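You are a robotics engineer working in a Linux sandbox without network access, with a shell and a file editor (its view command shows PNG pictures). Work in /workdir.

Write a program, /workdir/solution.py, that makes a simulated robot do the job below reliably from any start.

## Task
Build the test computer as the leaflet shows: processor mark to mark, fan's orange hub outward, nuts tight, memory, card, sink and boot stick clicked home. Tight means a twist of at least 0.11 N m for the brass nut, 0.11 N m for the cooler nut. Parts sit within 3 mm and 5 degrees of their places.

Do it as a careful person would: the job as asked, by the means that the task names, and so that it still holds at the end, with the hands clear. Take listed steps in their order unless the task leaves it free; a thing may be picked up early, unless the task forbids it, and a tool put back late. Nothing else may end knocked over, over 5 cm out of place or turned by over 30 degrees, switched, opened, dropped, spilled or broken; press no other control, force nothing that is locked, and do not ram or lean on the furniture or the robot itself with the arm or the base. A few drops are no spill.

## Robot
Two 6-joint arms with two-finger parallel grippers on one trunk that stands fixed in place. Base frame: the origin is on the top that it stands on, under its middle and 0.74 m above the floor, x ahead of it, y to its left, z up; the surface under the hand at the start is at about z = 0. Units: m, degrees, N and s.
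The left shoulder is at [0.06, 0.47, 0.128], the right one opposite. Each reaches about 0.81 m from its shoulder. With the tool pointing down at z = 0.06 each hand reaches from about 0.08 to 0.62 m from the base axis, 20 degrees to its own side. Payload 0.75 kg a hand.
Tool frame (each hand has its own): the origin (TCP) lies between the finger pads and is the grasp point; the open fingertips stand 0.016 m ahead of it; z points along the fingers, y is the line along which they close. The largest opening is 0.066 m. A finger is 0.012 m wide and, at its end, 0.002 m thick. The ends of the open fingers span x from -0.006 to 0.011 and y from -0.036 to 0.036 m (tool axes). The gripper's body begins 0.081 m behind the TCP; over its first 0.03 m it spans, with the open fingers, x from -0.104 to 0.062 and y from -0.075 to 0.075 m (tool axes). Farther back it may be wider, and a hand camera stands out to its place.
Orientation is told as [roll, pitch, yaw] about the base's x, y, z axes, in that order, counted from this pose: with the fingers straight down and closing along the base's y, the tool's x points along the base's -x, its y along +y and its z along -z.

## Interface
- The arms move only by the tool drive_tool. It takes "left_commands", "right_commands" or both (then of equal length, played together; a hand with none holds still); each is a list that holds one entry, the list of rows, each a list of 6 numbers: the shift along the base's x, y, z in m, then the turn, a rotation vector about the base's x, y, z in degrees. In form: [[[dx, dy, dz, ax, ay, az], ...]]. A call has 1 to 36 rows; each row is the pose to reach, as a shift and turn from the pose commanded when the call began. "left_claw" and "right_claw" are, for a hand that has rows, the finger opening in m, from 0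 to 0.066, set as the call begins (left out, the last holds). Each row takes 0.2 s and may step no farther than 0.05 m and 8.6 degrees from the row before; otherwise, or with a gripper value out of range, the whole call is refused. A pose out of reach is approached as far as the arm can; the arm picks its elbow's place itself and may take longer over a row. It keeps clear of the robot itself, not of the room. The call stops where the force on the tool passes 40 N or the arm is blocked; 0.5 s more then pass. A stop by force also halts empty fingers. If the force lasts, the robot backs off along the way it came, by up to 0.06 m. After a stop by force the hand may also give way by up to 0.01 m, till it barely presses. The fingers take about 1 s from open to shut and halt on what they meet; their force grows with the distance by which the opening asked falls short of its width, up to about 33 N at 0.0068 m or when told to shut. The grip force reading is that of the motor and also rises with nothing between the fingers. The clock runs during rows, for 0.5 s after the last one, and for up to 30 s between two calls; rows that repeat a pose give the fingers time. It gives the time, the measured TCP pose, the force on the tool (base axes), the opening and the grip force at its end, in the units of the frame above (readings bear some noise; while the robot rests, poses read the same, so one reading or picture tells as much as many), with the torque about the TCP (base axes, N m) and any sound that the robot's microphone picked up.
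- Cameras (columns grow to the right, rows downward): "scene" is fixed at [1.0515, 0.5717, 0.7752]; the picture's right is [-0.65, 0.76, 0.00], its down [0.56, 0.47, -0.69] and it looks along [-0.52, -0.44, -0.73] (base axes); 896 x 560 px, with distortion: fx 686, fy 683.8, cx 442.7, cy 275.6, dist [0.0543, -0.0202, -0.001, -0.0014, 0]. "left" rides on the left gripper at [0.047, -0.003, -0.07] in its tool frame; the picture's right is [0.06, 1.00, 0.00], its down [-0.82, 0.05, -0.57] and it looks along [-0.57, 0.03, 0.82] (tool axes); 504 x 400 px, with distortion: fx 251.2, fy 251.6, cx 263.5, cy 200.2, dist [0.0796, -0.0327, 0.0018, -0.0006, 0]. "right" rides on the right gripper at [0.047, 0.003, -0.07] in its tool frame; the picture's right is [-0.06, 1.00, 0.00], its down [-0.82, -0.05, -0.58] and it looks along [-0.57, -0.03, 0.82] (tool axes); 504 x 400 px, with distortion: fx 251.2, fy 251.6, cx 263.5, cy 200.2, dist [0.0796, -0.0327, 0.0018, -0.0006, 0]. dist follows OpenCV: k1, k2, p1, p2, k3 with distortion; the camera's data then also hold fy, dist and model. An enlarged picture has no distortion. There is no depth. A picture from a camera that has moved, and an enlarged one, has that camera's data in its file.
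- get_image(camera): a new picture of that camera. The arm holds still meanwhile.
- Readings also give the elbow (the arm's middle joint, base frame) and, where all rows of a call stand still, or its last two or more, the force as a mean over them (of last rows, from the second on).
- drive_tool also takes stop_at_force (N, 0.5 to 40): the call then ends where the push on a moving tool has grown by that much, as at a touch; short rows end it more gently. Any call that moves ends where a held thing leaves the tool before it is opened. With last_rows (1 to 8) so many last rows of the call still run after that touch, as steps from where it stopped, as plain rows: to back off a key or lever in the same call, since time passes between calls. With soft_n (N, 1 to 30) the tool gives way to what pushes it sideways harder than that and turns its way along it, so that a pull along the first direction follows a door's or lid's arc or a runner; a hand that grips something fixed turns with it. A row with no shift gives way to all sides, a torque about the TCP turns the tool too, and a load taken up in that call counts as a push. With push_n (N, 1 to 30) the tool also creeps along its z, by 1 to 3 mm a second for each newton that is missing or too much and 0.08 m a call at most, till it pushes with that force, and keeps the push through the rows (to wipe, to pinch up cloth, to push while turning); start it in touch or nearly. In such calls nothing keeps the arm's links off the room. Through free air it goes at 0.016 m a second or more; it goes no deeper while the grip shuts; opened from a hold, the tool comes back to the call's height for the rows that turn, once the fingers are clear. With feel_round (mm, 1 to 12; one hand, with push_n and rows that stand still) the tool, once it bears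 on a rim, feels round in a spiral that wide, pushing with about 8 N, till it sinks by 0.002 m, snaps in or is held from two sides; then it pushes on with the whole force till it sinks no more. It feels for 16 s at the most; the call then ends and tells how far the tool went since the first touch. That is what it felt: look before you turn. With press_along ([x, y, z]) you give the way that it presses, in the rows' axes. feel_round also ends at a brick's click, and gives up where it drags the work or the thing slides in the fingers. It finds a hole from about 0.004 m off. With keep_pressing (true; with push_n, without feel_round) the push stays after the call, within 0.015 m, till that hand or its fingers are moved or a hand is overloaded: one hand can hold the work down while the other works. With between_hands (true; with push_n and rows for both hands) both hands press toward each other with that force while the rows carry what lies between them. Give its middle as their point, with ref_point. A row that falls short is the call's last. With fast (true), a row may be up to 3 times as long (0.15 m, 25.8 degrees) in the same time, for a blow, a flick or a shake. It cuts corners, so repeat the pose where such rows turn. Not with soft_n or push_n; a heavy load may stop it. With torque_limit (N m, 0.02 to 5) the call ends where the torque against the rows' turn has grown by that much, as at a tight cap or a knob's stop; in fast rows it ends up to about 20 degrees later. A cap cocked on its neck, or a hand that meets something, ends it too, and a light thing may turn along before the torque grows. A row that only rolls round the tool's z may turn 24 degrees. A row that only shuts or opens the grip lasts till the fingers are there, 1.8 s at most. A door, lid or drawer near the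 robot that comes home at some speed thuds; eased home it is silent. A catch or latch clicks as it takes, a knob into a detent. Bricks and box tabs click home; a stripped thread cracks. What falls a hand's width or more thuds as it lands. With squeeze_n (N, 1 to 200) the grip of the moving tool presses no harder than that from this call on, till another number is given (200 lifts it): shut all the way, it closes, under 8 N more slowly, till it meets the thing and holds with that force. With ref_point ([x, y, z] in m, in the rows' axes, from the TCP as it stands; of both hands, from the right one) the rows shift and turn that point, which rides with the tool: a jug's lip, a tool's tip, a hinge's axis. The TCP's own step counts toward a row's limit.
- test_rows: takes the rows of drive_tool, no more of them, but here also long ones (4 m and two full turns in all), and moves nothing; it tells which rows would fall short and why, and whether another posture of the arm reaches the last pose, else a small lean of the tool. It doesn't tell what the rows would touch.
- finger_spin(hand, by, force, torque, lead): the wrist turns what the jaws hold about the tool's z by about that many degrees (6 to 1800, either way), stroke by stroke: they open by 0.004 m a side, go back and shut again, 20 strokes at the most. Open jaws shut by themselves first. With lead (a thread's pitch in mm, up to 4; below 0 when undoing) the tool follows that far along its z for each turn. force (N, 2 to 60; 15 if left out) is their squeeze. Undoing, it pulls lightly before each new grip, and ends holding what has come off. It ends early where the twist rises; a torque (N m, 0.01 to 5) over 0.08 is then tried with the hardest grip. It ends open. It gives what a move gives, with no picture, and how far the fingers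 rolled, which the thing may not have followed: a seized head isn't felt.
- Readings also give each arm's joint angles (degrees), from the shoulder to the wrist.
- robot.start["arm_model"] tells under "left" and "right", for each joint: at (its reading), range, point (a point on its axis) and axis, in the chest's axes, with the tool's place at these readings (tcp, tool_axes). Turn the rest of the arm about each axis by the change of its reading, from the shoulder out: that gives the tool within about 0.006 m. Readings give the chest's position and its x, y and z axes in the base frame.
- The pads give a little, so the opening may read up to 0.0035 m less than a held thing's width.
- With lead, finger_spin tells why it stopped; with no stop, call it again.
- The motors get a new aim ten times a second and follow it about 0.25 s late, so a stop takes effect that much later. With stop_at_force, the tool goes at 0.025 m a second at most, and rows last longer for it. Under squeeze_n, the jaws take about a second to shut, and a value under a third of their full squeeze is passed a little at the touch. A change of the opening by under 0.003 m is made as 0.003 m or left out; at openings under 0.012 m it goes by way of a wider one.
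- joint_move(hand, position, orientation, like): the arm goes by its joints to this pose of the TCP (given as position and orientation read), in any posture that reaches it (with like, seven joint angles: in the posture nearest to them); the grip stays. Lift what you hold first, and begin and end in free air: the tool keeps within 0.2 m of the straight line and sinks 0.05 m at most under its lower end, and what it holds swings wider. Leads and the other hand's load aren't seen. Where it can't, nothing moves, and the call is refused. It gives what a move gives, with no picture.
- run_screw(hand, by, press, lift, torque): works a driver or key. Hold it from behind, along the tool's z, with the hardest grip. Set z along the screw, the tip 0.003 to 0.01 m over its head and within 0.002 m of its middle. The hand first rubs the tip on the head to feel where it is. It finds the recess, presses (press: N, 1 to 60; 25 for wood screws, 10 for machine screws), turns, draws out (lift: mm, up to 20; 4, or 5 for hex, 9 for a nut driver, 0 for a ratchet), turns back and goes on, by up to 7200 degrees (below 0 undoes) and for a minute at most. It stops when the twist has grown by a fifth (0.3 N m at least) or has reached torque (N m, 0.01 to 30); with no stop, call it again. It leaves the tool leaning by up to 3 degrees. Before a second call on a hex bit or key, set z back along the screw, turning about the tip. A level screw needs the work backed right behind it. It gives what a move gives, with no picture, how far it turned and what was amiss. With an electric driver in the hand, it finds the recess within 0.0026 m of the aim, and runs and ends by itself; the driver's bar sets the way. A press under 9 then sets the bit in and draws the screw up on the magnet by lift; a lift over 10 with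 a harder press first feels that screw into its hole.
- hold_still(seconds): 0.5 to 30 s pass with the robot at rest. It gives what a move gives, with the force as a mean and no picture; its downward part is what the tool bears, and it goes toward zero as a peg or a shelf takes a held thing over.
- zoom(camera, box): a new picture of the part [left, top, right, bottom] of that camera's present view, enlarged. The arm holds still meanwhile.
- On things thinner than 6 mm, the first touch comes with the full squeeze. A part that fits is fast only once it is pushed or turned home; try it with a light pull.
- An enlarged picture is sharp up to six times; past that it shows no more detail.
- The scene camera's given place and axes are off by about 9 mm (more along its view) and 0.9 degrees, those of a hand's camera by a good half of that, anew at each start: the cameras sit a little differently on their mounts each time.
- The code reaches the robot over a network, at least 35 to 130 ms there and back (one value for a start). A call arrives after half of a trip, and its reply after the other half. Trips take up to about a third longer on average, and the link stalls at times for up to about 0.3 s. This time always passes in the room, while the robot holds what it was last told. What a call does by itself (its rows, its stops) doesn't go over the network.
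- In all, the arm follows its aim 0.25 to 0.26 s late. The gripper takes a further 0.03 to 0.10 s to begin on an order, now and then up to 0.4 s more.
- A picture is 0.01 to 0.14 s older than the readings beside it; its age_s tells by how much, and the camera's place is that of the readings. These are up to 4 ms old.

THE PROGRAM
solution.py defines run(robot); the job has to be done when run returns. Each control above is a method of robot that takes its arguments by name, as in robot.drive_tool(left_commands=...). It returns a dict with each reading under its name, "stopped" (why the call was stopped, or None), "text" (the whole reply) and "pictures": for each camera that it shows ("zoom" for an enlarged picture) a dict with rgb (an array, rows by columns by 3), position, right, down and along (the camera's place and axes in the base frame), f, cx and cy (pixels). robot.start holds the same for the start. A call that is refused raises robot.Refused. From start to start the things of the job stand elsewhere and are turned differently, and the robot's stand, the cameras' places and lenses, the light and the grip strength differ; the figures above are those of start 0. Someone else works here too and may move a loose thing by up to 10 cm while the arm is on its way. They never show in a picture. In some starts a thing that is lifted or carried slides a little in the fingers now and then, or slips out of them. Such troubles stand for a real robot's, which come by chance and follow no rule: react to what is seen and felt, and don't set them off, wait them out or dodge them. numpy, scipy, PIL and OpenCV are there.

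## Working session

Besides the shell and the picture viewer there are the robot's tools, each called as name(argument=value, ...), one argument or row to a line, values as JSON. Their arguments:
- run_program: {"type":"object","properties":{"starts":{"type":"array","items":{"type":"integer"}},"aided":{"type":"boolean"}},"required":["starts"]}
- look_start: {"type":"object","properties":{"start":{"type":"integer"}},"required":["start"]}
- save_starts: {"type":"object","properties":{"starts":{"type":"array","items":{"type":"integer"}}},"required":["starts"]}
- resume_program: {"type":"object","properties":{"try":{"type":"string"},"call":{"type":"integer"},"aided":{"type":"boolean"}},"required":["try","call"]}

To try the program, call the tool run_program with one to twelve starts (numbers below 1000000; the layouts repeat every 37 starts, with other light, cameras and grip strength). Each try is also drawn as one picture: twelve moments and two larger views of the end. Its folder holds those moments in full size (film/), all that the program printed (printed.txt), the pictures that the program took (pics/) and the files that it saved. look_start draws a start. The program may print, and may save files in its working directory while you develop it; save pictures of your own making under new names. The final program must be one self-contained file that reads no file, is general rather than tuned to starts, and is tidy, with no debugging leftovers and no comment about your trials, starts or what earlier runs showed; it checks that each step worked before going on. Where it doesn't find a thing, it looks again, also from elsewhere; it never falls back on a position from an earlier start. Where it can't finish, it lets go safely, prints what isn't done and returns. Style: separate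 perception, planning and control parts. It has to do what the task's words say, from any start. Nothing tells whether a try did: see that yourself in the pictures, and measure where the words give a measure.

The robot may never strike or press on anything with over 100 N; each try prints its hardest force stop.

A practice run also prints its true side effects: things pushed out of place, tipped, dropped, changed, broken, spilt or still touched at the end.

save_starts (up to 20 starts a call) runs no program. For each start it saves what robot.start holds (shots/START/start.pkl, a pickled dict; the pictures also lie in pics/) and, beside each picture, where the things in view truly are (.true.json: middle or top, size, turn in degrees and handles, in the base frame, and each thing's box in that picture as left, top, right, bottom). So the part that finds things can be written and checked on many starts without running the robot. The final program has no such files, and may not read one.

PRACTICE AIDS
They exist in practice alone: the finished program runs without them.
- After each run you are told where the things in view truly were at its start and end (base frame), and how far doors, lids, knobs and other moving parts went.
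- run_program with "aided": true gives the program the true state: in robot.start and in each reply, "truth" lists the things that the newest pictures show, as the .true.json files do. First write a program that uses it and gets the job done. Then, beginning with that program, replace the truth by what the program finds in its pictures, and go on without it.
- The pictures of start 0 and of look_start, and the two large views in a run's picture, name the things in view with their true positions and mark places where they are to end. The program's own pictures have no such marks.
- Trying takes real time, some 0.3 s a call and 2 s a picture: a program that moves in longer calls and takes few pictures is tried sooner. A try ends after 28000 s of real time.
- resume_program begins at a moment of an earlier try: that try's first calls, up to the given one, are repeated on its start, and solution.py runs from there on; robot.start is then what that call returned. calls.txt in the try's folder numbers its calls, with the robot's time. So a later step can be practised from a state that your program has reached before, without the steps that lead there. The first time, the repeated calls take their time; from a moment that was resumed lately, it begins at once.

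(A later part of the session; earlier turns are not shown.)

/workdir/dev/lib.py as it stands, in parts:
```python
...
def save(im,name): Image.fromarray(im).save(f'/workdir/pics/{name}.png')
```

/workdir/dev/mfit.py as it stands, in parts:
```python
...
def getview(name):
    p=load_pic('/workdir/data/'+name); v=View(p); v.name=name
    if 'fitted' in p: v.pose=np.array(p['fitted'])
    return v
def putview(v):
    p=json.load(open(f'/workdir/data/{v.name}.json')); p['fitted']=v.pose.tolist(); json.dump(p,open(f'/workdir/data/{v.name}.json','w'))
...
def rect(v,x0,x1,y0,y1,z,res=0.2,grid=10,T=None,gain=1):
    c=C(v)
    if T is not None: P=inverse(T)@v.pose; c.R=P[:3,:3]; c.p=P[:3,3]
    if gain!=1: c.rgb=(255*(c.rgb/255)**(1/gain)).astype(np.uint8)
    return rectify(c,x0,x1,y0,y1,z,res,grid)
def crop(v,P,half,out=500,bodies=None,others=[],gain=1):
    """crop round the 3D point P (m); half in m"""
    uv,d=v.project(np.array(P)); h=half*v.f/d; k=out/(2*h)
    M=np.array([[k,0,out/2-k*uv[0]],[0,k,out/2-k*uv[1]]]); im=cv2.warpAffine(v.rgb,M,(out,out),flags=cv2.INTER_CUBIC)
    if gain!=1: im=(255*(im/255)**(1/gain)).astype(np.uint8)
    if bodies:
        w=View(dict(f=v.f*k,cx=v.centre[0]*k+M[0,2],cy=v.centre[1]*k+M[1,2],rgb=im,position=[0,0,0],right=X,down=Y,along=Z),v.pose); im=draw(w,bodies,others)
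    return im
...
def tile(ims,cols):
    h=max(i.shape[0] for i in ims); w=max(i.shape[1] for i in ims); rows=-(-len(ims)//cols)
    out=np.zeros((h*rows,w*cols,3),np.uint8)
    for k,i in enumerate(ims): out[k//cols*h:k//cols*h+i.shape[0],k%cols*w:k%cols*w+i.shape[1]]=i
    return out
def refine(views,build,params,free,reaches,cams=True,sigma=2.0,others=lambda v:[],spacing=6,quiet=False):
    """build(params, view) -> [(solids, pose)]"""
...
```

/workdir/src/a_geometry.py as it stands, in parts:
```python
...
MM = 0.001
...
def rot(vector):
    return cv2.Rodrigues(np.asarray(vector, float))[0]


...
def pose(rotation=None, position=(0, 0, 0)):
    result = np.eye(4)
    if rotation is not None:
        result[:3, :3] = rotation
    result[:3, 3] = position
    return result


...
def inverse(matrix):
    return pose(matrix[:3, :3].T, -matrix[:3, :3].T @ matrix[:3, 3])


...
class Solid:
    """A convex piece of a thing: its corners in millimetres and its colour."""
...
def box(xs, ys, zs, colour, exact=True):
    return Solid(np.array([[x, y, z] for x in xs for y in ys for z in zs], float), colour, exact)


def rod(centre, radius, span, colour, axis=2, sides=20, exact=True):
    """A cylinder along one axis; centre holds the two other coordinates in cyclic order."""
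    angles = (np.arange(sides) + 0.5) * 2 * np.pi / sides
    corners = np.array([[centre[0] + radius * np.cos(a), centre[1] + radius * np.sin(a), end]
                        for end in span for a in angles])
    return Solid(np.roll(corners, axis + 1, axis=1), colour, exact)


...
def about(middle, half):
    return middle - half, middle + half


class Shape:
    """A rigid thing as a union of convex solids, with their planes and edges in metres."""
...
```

View /workdir/pics/t.png

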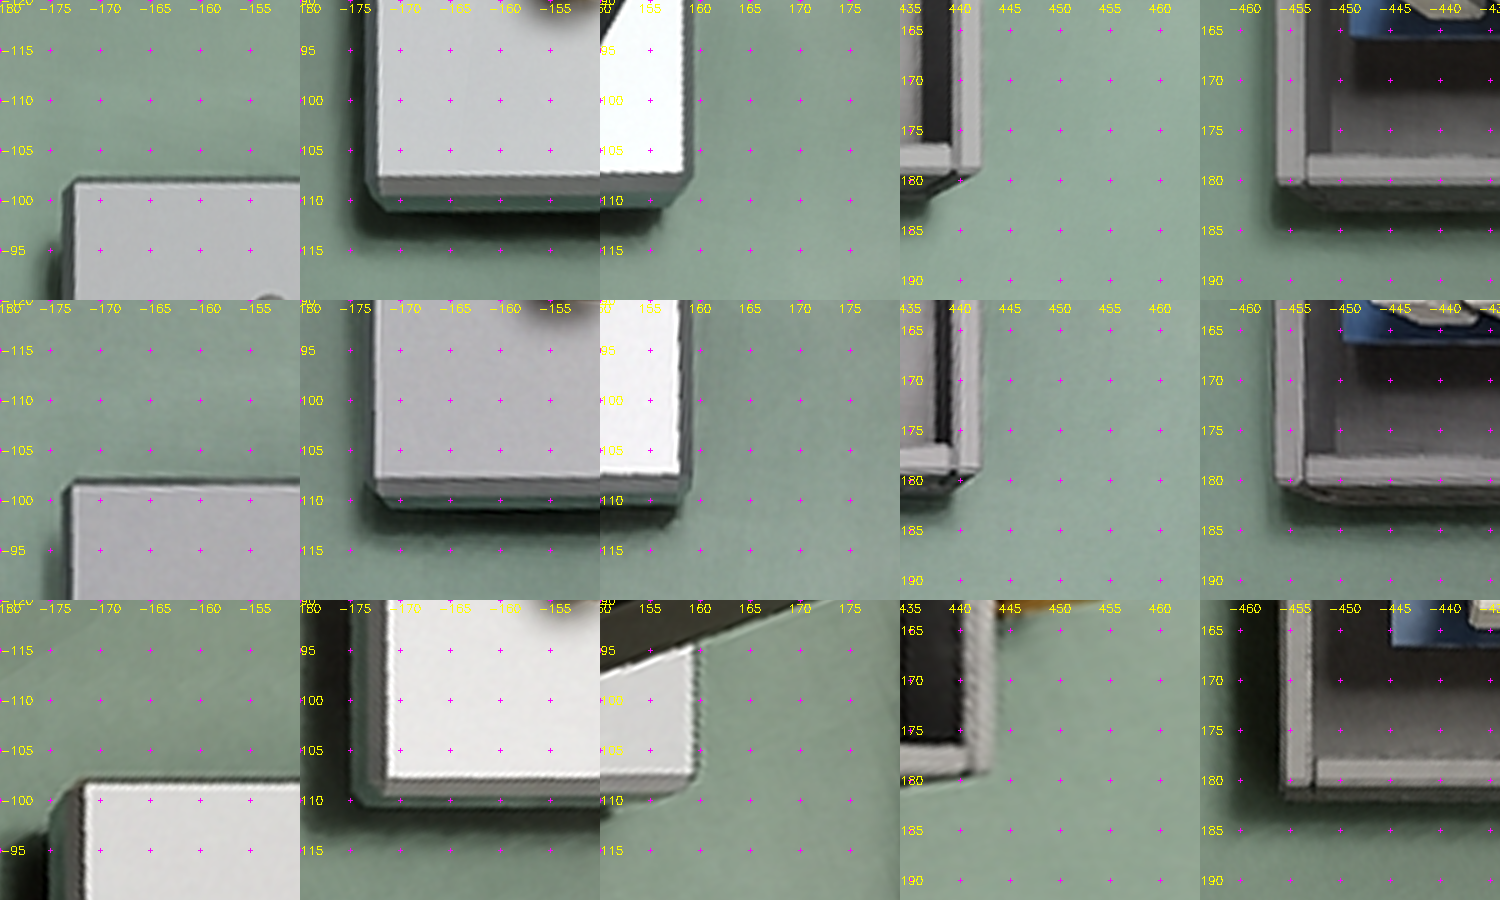

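```bash
cd /workdir; python3 - <<'EOF'
s=open('src/a_geometry.py').read()
s=s.replace('''def rod(''','''def bevelled(xs, ys, zs, colour, bevel):
    corners = box(xs, ys, zs, colour).corners
    inward = -np.sign(corners - corners.mean(axis=0)) * bevel
    return Solid(np.concatenate([corners + inward * (1 - axis) for axis in (X, Y, Z)]), colour)


def rod(''')
open('src/a_geometry.py','w').write(s)
EOF
python3 - <<'EOF'
import sys,pickle; sys.path.insert(0,'/workdir/dev')
from mfit import *
names=['m7','m4','m0','m16','m18']; views=[getview(n) for n in names]
G=(140,140,145)
def model(p):
    s=[bevelled((-105,105),(-165,165),(0,p['pz']),G,p['b'])]
    for sg in (1,-1):
        x0,x1=p['x0'],p['x1']; y0,y1=sorted((sg*p['y0'],sg*p['y1'])); t=p['tt']; z=(p['fz'],p['tz']); b=p['tb']
        s+=[bevelled((x0,x1),(y0,y1),(0,p['fz']),G,p['fb']),bevelled((x0,x0+t),(y0+t,y1-t),z,G,b),bevelled((x1-t,x1),(y0+t,y1-t),z,G,b),bevelled((x0,x1),(y0,y0+t),z,G,b),bevelled((x0,x1),(y1-t,y1),z,G,b)]
    s+=[box(about(p['bx'],p['bw']),about(p['by'],p['bl']),(p['bz']-1.6,p['bz']),(40,110,190))]
    s+=[bevelled(about(p['px'],6),about(p['py'],6),(p['pz'],p['ph']),G,p['b'])]
    return s
def sim(p): return 1+p['s']/300, pose(rot(np.array([p['rx'],p['ry'],p['rz']])/300),np.array([p['tx'],p['ty'],p['tz_']])*MM)
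def build(p,v):
    k,T=sim(p); return [([Solid(s.corners*k,s.colour) for s in model(p)],T)]
p=dict(pz=10,b=1.2,x0=-146,x1=176.5,y0=196.5,y1=446.5,tz=11,fz=4,tt=3,tb=.5,fb=.7,bx=67,by=-320,bw=95.5,bl=114.3,bz=19.6,px=-66,py=89,ph=139,s=2.2,rx=0,ry=0,rz=0,tx=2.7,ty=-7,tz_=1)
p=refine(views,build,p,[k for k in p if k not in('b','tb','fb','fz','tt')],[10,7,5,4],cams=False)
p=refine(views,build,p,[k for k in p if k!='fz'],[3,3,2,2,2],cams=False)
ims=[crop(v,P,0.012,300,[(Shape(build(p,v)[0][0]),sim(p)[1])]) for P in ([.105,-.172,0.005],[.172,-.207,0.01],[-.064,.082,.138]) for v in views]
save(tile(ims,5),'t'); pickle.dump(p,open('/workdir/data/p.pkl','wb'))
EOF
```

```text
m7:3770/1.25 m4:3453/1.04 m0:4108/1.23 m16:3813/0.99 m18:4436/1.08
pz=10.96, x0=-146.95, x1=176.22, y0=196.03, y1=446.19, tz=11.07, bx=66.98, by=-320.59, bw=94.95, bl=115.05, bz=19.44, px=-65.81, py=89.14, ph=139.22(±0.2), s=1.84, rx=-0.25, ry=-0.28, rz=0.38, tx=3.21, ty=-7.11, tz_=0.44
m7:4295/0.41 m4:4066/0.37 m0:3982/0.61 m16:4122/0.48 m18:3856/0.60
pz=11.60, b=1.37, x0=-147.33, x1=175.42, y0=195.21, y1=445.09, tz=10.97, tt=2.78, tb=0.01, fb=0.15, bx=66.42, by=-319.93, bw=94.75, bl=114.84, bz=19.47, px=-65.97, py=89.19, ph=139.19(±0.3), s=2.38, rx=-0.22, ry=-0.08, rz=0.41, tx=3.53, ty=-7.21, tz_=0.33
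```

View /workdir/pics/t.png

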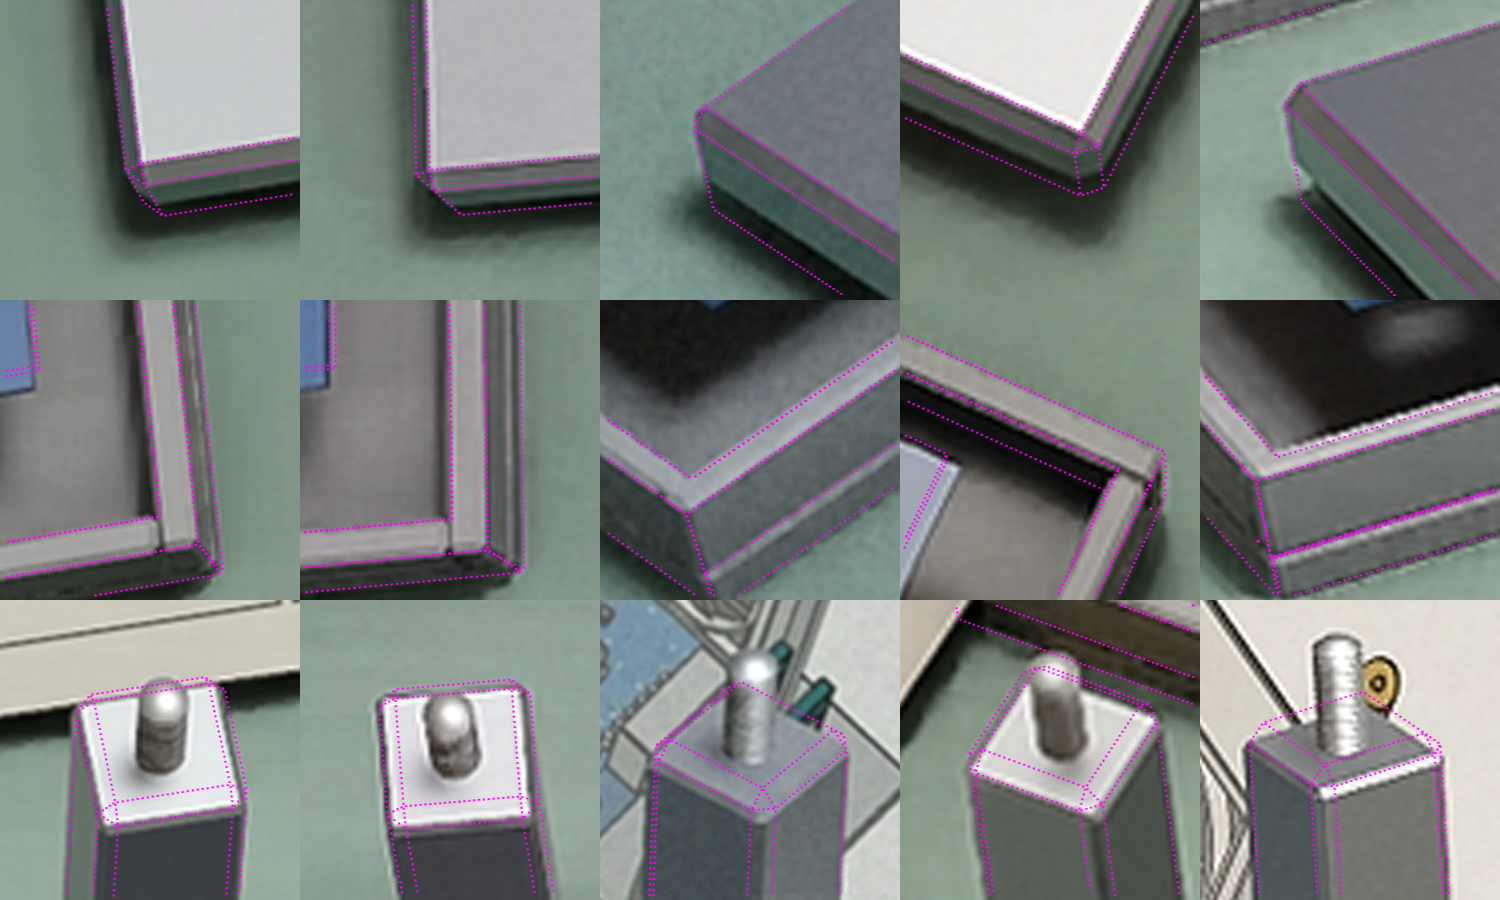

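```bash
cd /workdir
python3 - <<'EOF'
import sys,pickle; sys.path.insert(0,'/workdir/dev')
from mfit import *
names=['m7','m4','m0','m16','m18']; views=[getview(n) for n in names]
p=pickle.load(open('/workdir/data/p.pkl','rb'))
k=1+p['s']/300; T=pose(rot(np.array([p['rx'],p['ry'],p['rz']])/300),np.array([p['tx'],p['ty'],p['tz_']])*MM)
for v in views:
    v.pose=inverse(T)@v.pose; v.pose[:3,3]/=k; v.pose[2,3]+=0.00013; putview(v)
B=at(67,-320,19.6)
save(rect(views[1],-100,102,-120,120,0,0.16,10,T=B,gain=1.2),'t')
EOF
```

```text
(no output)
```

View /workdir/pics/t.png

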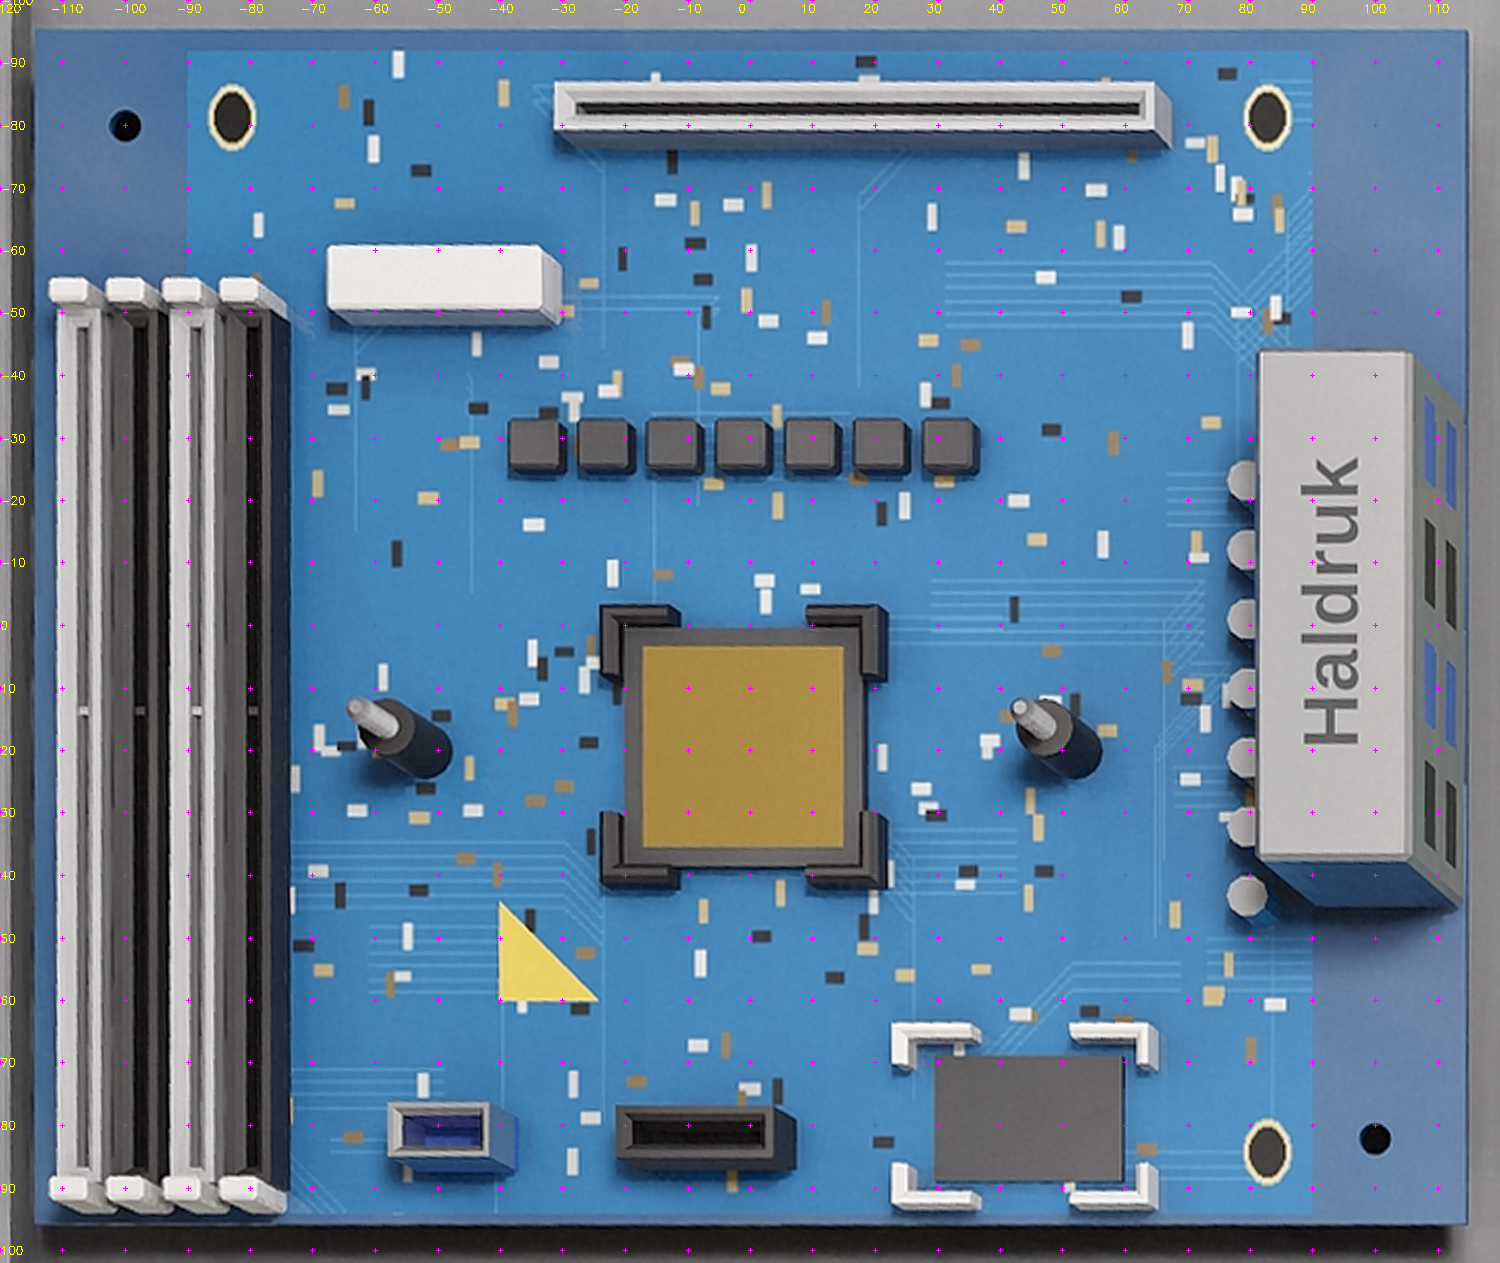

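```bash
cd /workdir; cat > dev/model0.py <<'EOF'
# parametrised first models (mm) for fitting
from mfit import *
BLUE=(55,135,195); DBLUE=(75,112,168); WHITE=(225,225,225); BLACK=(45,45,48); HOLE=(12,12,12); STEEL=(190,190,190); YEL=(240,215,85); GOLD=(185,150,60); GREY=(135,135,138)
def mark(pts,z,col): return Solid(np.array([[x,y,zz] for x,y in pts for zz in (z-.05,z+.03)],float),col)
def oval(cx,cy,a,b,z,col): return mark([(cx+a*np.cos(t),cy+b*np.sin(t)) for t in np.arange(20)*np.pi/10],z,col)
def socket(cx,cy,hx,hy,h,t,c,col,z0=0,floor=HOLE):
    """outer half sizes hx,hy; wall t; chamfer c"""
    out=[]
    for s in (1,-1):
        prof=[(0,z0),(0,h),(t-c,h),(t,h-1.3*c),(t,z0)]
        out.append(Solid(np.array([[cx+s*(hx-d),cy+e*hy,z] for d,z in prof for e in (1,-1)]),col))
        out.append(Solid(np.array([[cx+e*hx,cy+s*(hy-d),z] for d,z in prof for e in (1,-1)]),col))
    return out+[box(about(cx,hx-t/2),about(cy,hy-t/2),(z0,z0+.3),floor,False)]
def corners(cx,cy,hx,hy,lx,ly,t,h,col):
    out=[]
    for a in (1,-1):
        for b in (1,-1):
            out+=[box((cx+a*hx,cx+a*(hx-t)),(cy+b*hy,cy+b*(hy-ly)),(0,h),col),box((cx+a*hx,cx+a*(hx-lx)),(cy+b*hy,cy+b*(hy-t)),(0,h),col)]
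    return out
BP=dict(x0=-95.3,x1=95.5,y0=-114.5,y1=114.6,th=1.6,px0=-92,px1=94,py=90,hax=-80,hay=-100,hbx=82,hby=100,hr=2.4,ox0=-81.3,ox1=84.3,oy=83,oa=4.3,ob=3,
 ex=-80,ey=20,ehx=3.8,ehy=47.9,eh=9.5,et=2.7,ec=1.2,wx0=-58.4,wx1=-48,wy0=-64.4,wy1=-30,wh=8,kx=-27.7,ky=0,kp=11,ks=4,kh=5,
 sx=20,sy=0,sb=19,sbh=2.8,sp=16,so=22.1,sl=12,st=2.8,sh=5,cy=52,cr=4.4,ch=16,cs=1.8,csh=25,
 mx=21,my=-104,mp=9,mhx=69.5,mhy=3.6,mh=7.5,mt=2.5,mc=1.2,l0=-52.3,l1=-48.5,l2=90.3,l3=94,lw=3,lh=10,
 ux=83,uy=-46,uhx=4.3,uhy=8.1,uh=10.5,ut=1.8,uc=1,nx=83,ny=-5.3,nhx=4.1,nhy=12.5,nh=10,nt=2.3,nc=1.2,
 qx=79,qy=44.7,qhx=14.6,qhy=20.6,qlx=7,qly=13,qt=2.3,qh=4,qa=10,qb=15,qc=1.2,ix0=-35,ix1=45,iy0=89.7,iy1=114,ih=31,ax=12,ay=82,ar=3.1,ah=8,tx0=44,tx1=60,ty0=-40,ty1=-24)
def board(p):
    globals().update({'_'+k:v for k,v in p.items()})
    s=[box((_x0,_x1),(_y0,_y1),(-_th,0),DBLUE),box((_px0,_px1),(-_py,_py),(-.1,.01),BLUE)]
    s+=[oval(_hax,_hay,_hr,_hr,0,HOLE),oval(_hbx,_hby,_hr,_hr,0,HOLE)]
    for x,y in ((_ox0,-_oy),(_ox0,_oy),(_ox1,_oy)): s+=[Solid(oval(x,y,5.3,3.8,0,WHITE).corners,WHITE,False),oval(x,y,_oa,_ob,0.02,BLACK)]
    s+=socket(_ex,_ey,_ehx,_ehy,_eh,_et,_ec,WHITE)+[box((_wx0,_wx1),(_wy0,_wy1),(0,_wh),WHITE)]
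    s+=[box(about(_kx,_ks),about(_ky+i*_kp,_ks),(0,_kh),(70,70,72)) for i in range(-3,4)]
    s+=[box(about(_sx,_sb),about(_sy,_sb),(0,_sbh),(80,80,82)),box(about(_sx,_sp),about(_sy,_sp),(0,_sbh+.05),GOLD)]+corners(_sx,_sy,_so,_so,_sl,_sl,_st,_sh,BLACK)
    for e in (1,-1): s+=[rod((_sx,e*_cy),_cr,(0,_ch),BLACK),rod((_sx,e*_cy),_cs,(_ch,_csh),STEEL,sides=16)]
    for i in range(4):
        s+=socket(_mx,_my+i*_mp,_mhx,_mhy,_mh,_mt,_mc,BLACK if i%2 else WHITE)
        s+=[box(xs,about(_my+i*_mp,_lw),(0,_lh),WHITE) for xs in ((_l0,_l1),(_l2,_l3))]
    s+=socket(_ux,_uy,_uhx,_uhy,_uh,_ut,_uc,(150,155,170),floor=(30,40,120))+socket(_nx,_ny,_nhx,_nhy,_nh,_nt,_nc,BLACK)
    s+=corners(_qx,_qy,_qhx,_qhy,_qlx,_qly,_qt,_qh,WHITE)+[box(about(_qx,_qa),about(_qy,_qb),(0,_qc),(90,90,92))]
    s+=[box((_ix0,_ix1),(_iy0,_iy1),(0,_ih),(165,165,165))]+[rod((_ax+11*i,_ay),_ar,(0,_ah),STEEL,sides=16) for i in range(-3,4)]
    s+=[mark([(_tx0,_ty0),(_tx1,_ty0),(_tx1,_ty1)],0,YEL)]
    return s
EOF
python3 - <<'EOF'
import sys,pickle; sys.path.insert(0,'/workdir/dev')
from model0 import *
names=['m7','m4','m0','m16','m18']; views=[getview(n) for n in names]
B=at(67,-320,19.6)
p=refine(views,lambda p,v:[(board(p),B)],BP,[k for k in BP if not(k[-1]=='c' or k in('th','et','mt','ut','nt'))],[4,3,3],cams=False,sigma=.5,spacing=3,quiet=True)
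p=refine(views,lambda p,v:[(board(p),B)],p,[k for k in BP],[2,2,2],cams=False,sigma=.3,spacing=3)
json.dump(p,open('/workdir/data/board.json','w'))
save(rect(views[1],-150,180,190,450,4,0.24,10,gain=1.2),'t')
EOF
```

```text
m7:4647/0.18 m4:4262/0.17 m0:4227/0.28 m16:4712/0.24 m18:3768/0.43
x0=-95.32, x1=95.88, y0=-114.70, y1=114.90, th=1.55, px0=-91.89, px1=94.18, py=89.92, hax=-79.85, hay=-100.06, hbx=82.21, hby=100.01, hr=2.40, ox0=-81.24, ox1=84.32, oy=82.83, oa=3.98, ob=2.84, ex=-79.99, ey=19.86, ehx=3.86, ehy=47.66, eh=9.34, et=2.91, ec=1.23, wx0=-58.07, wx1=-48.00, wy0=-64.20(±0.2), wy1=-30.27, wh=8.38(±0.2), kx=-27.91, ky=-0.20, kp=11.01, ks=3.94, kh=4.33, sx=20.13, sy=-0.15, sb=19.05, sbh=2.73, sp=16.02, so=22.26, sl=11.30, st=3.12, sh=4.73, cy=52.01, cr=4.44, ch=14.92, cs=1.82, csh=24.76(±0.3), mx=21.14, my=-104.25, mp=9.01, mhx=69.54, mhy=3.58, mh=7.16, mt=2.64, mc=1.12, l0=-51.99, l1=-48.37, l2=90.47, l3=94.07, lw=2.92, lh=11.00, ux=83.02, uy=-45.56, uhx=4.32, uhy=8.29, uh=11.30(±0.2), ut=1.81, uc=0.90, nx=83.14, ny=-5.16, nhx=4.12, nhy=12.53, nh=10.12, nt=2.16, nc=0.87, qx=79.15, qy=44.90, qhx=14.42, qhy=20.42, qlx=6.50, qly=12.52, qt=2.19, qh=4.98, qa=10.04, qb=15.07, qc=1.15, ix0=-34.33, ix1=45.07, iy0=90.16, iy1=113.40, ih=30.98, ax=12.10, ay=81.88, ar=3.22, ah=7.75(±0.2), tx0=43.82(±0.2), tx1=60.21, ty0=-40.25, ty1=-23.91(±0.2)
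```

View /workdir/pics/t.png

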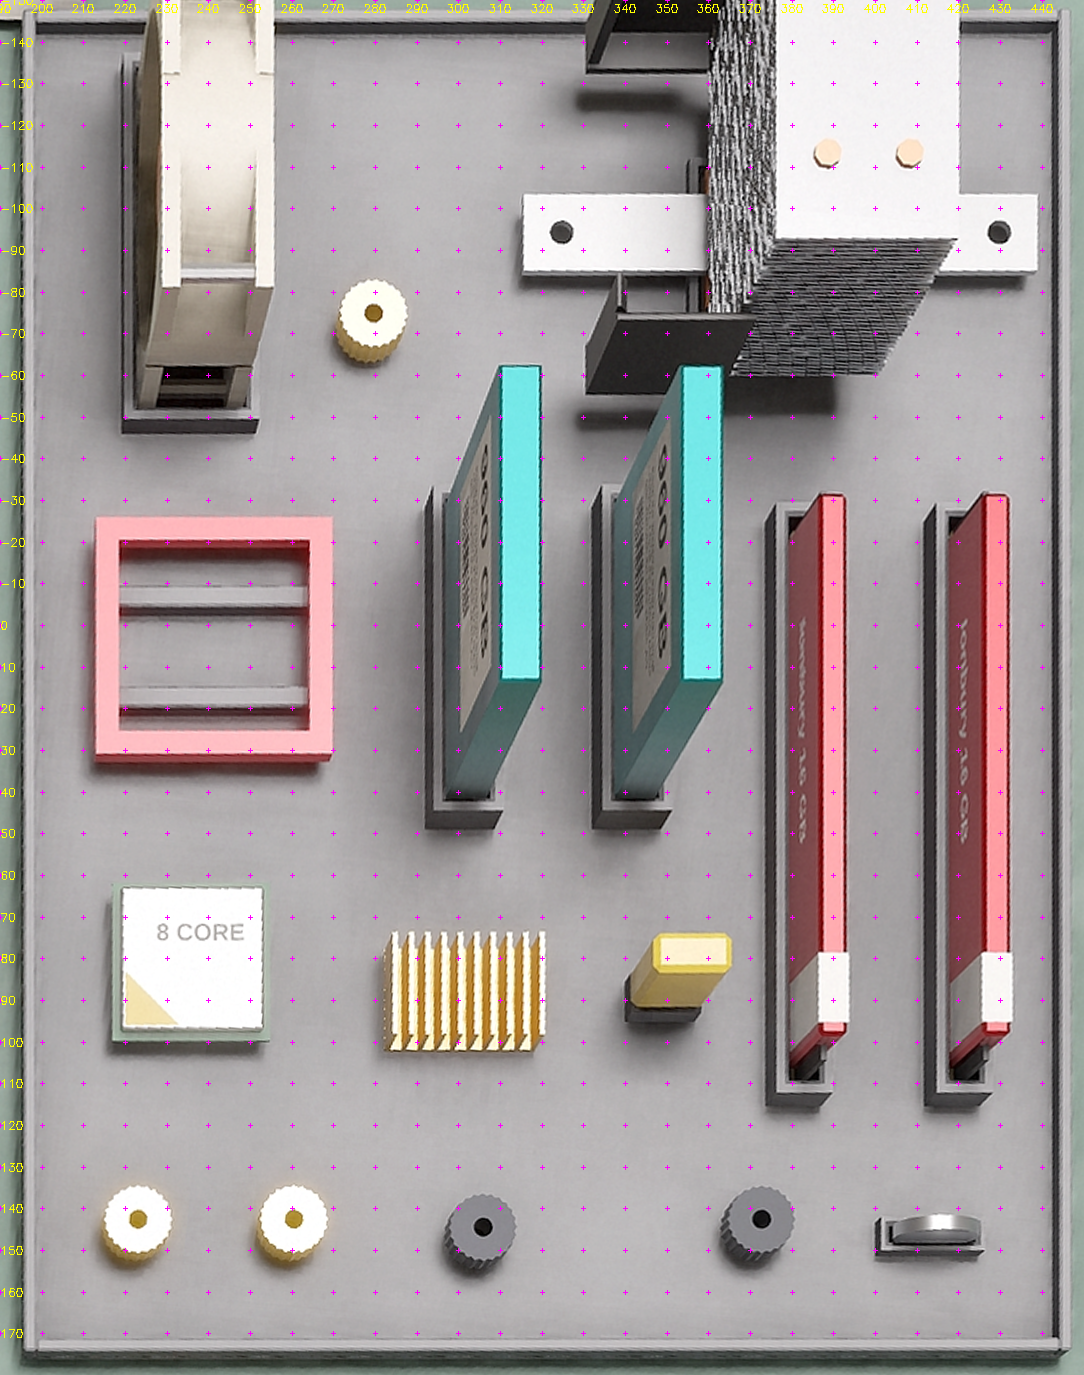

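```bash
cd /workdir; python3 - <<'EOF'
import sys,pickle; sys.path.insert(0,'/workdir/dev')
from model0 import *
V={n:getview(n) for n in ['m7','m4','m0','m16','m18']}
ims=[crop(V[n],[-.09,.372,.055],.08,500,gain=1.6) for n in ('m7','m16','m18')]+[crop(V[n],[-.09,.235,.045],.065,500,gain=1.3) for n in ('m7','m16')]+[crop(V['m0'],[-.218,.273,.04],.065,500,gain=1.3)]
save(tile(ims,3),'t')
ims=[crop(V[n],P,h,300,gain=1.5) for n in ('m0','m16','m18') for P,h in (([.088,.348,.022],.024),([.147,.412,.013],.018),([.1,.4,.022],.035),([.083,.235,.012],.032),([.09,.3,.012],.028))]
save(tile(ims,5),'t2')
EOF
```

```text
(no output)
```

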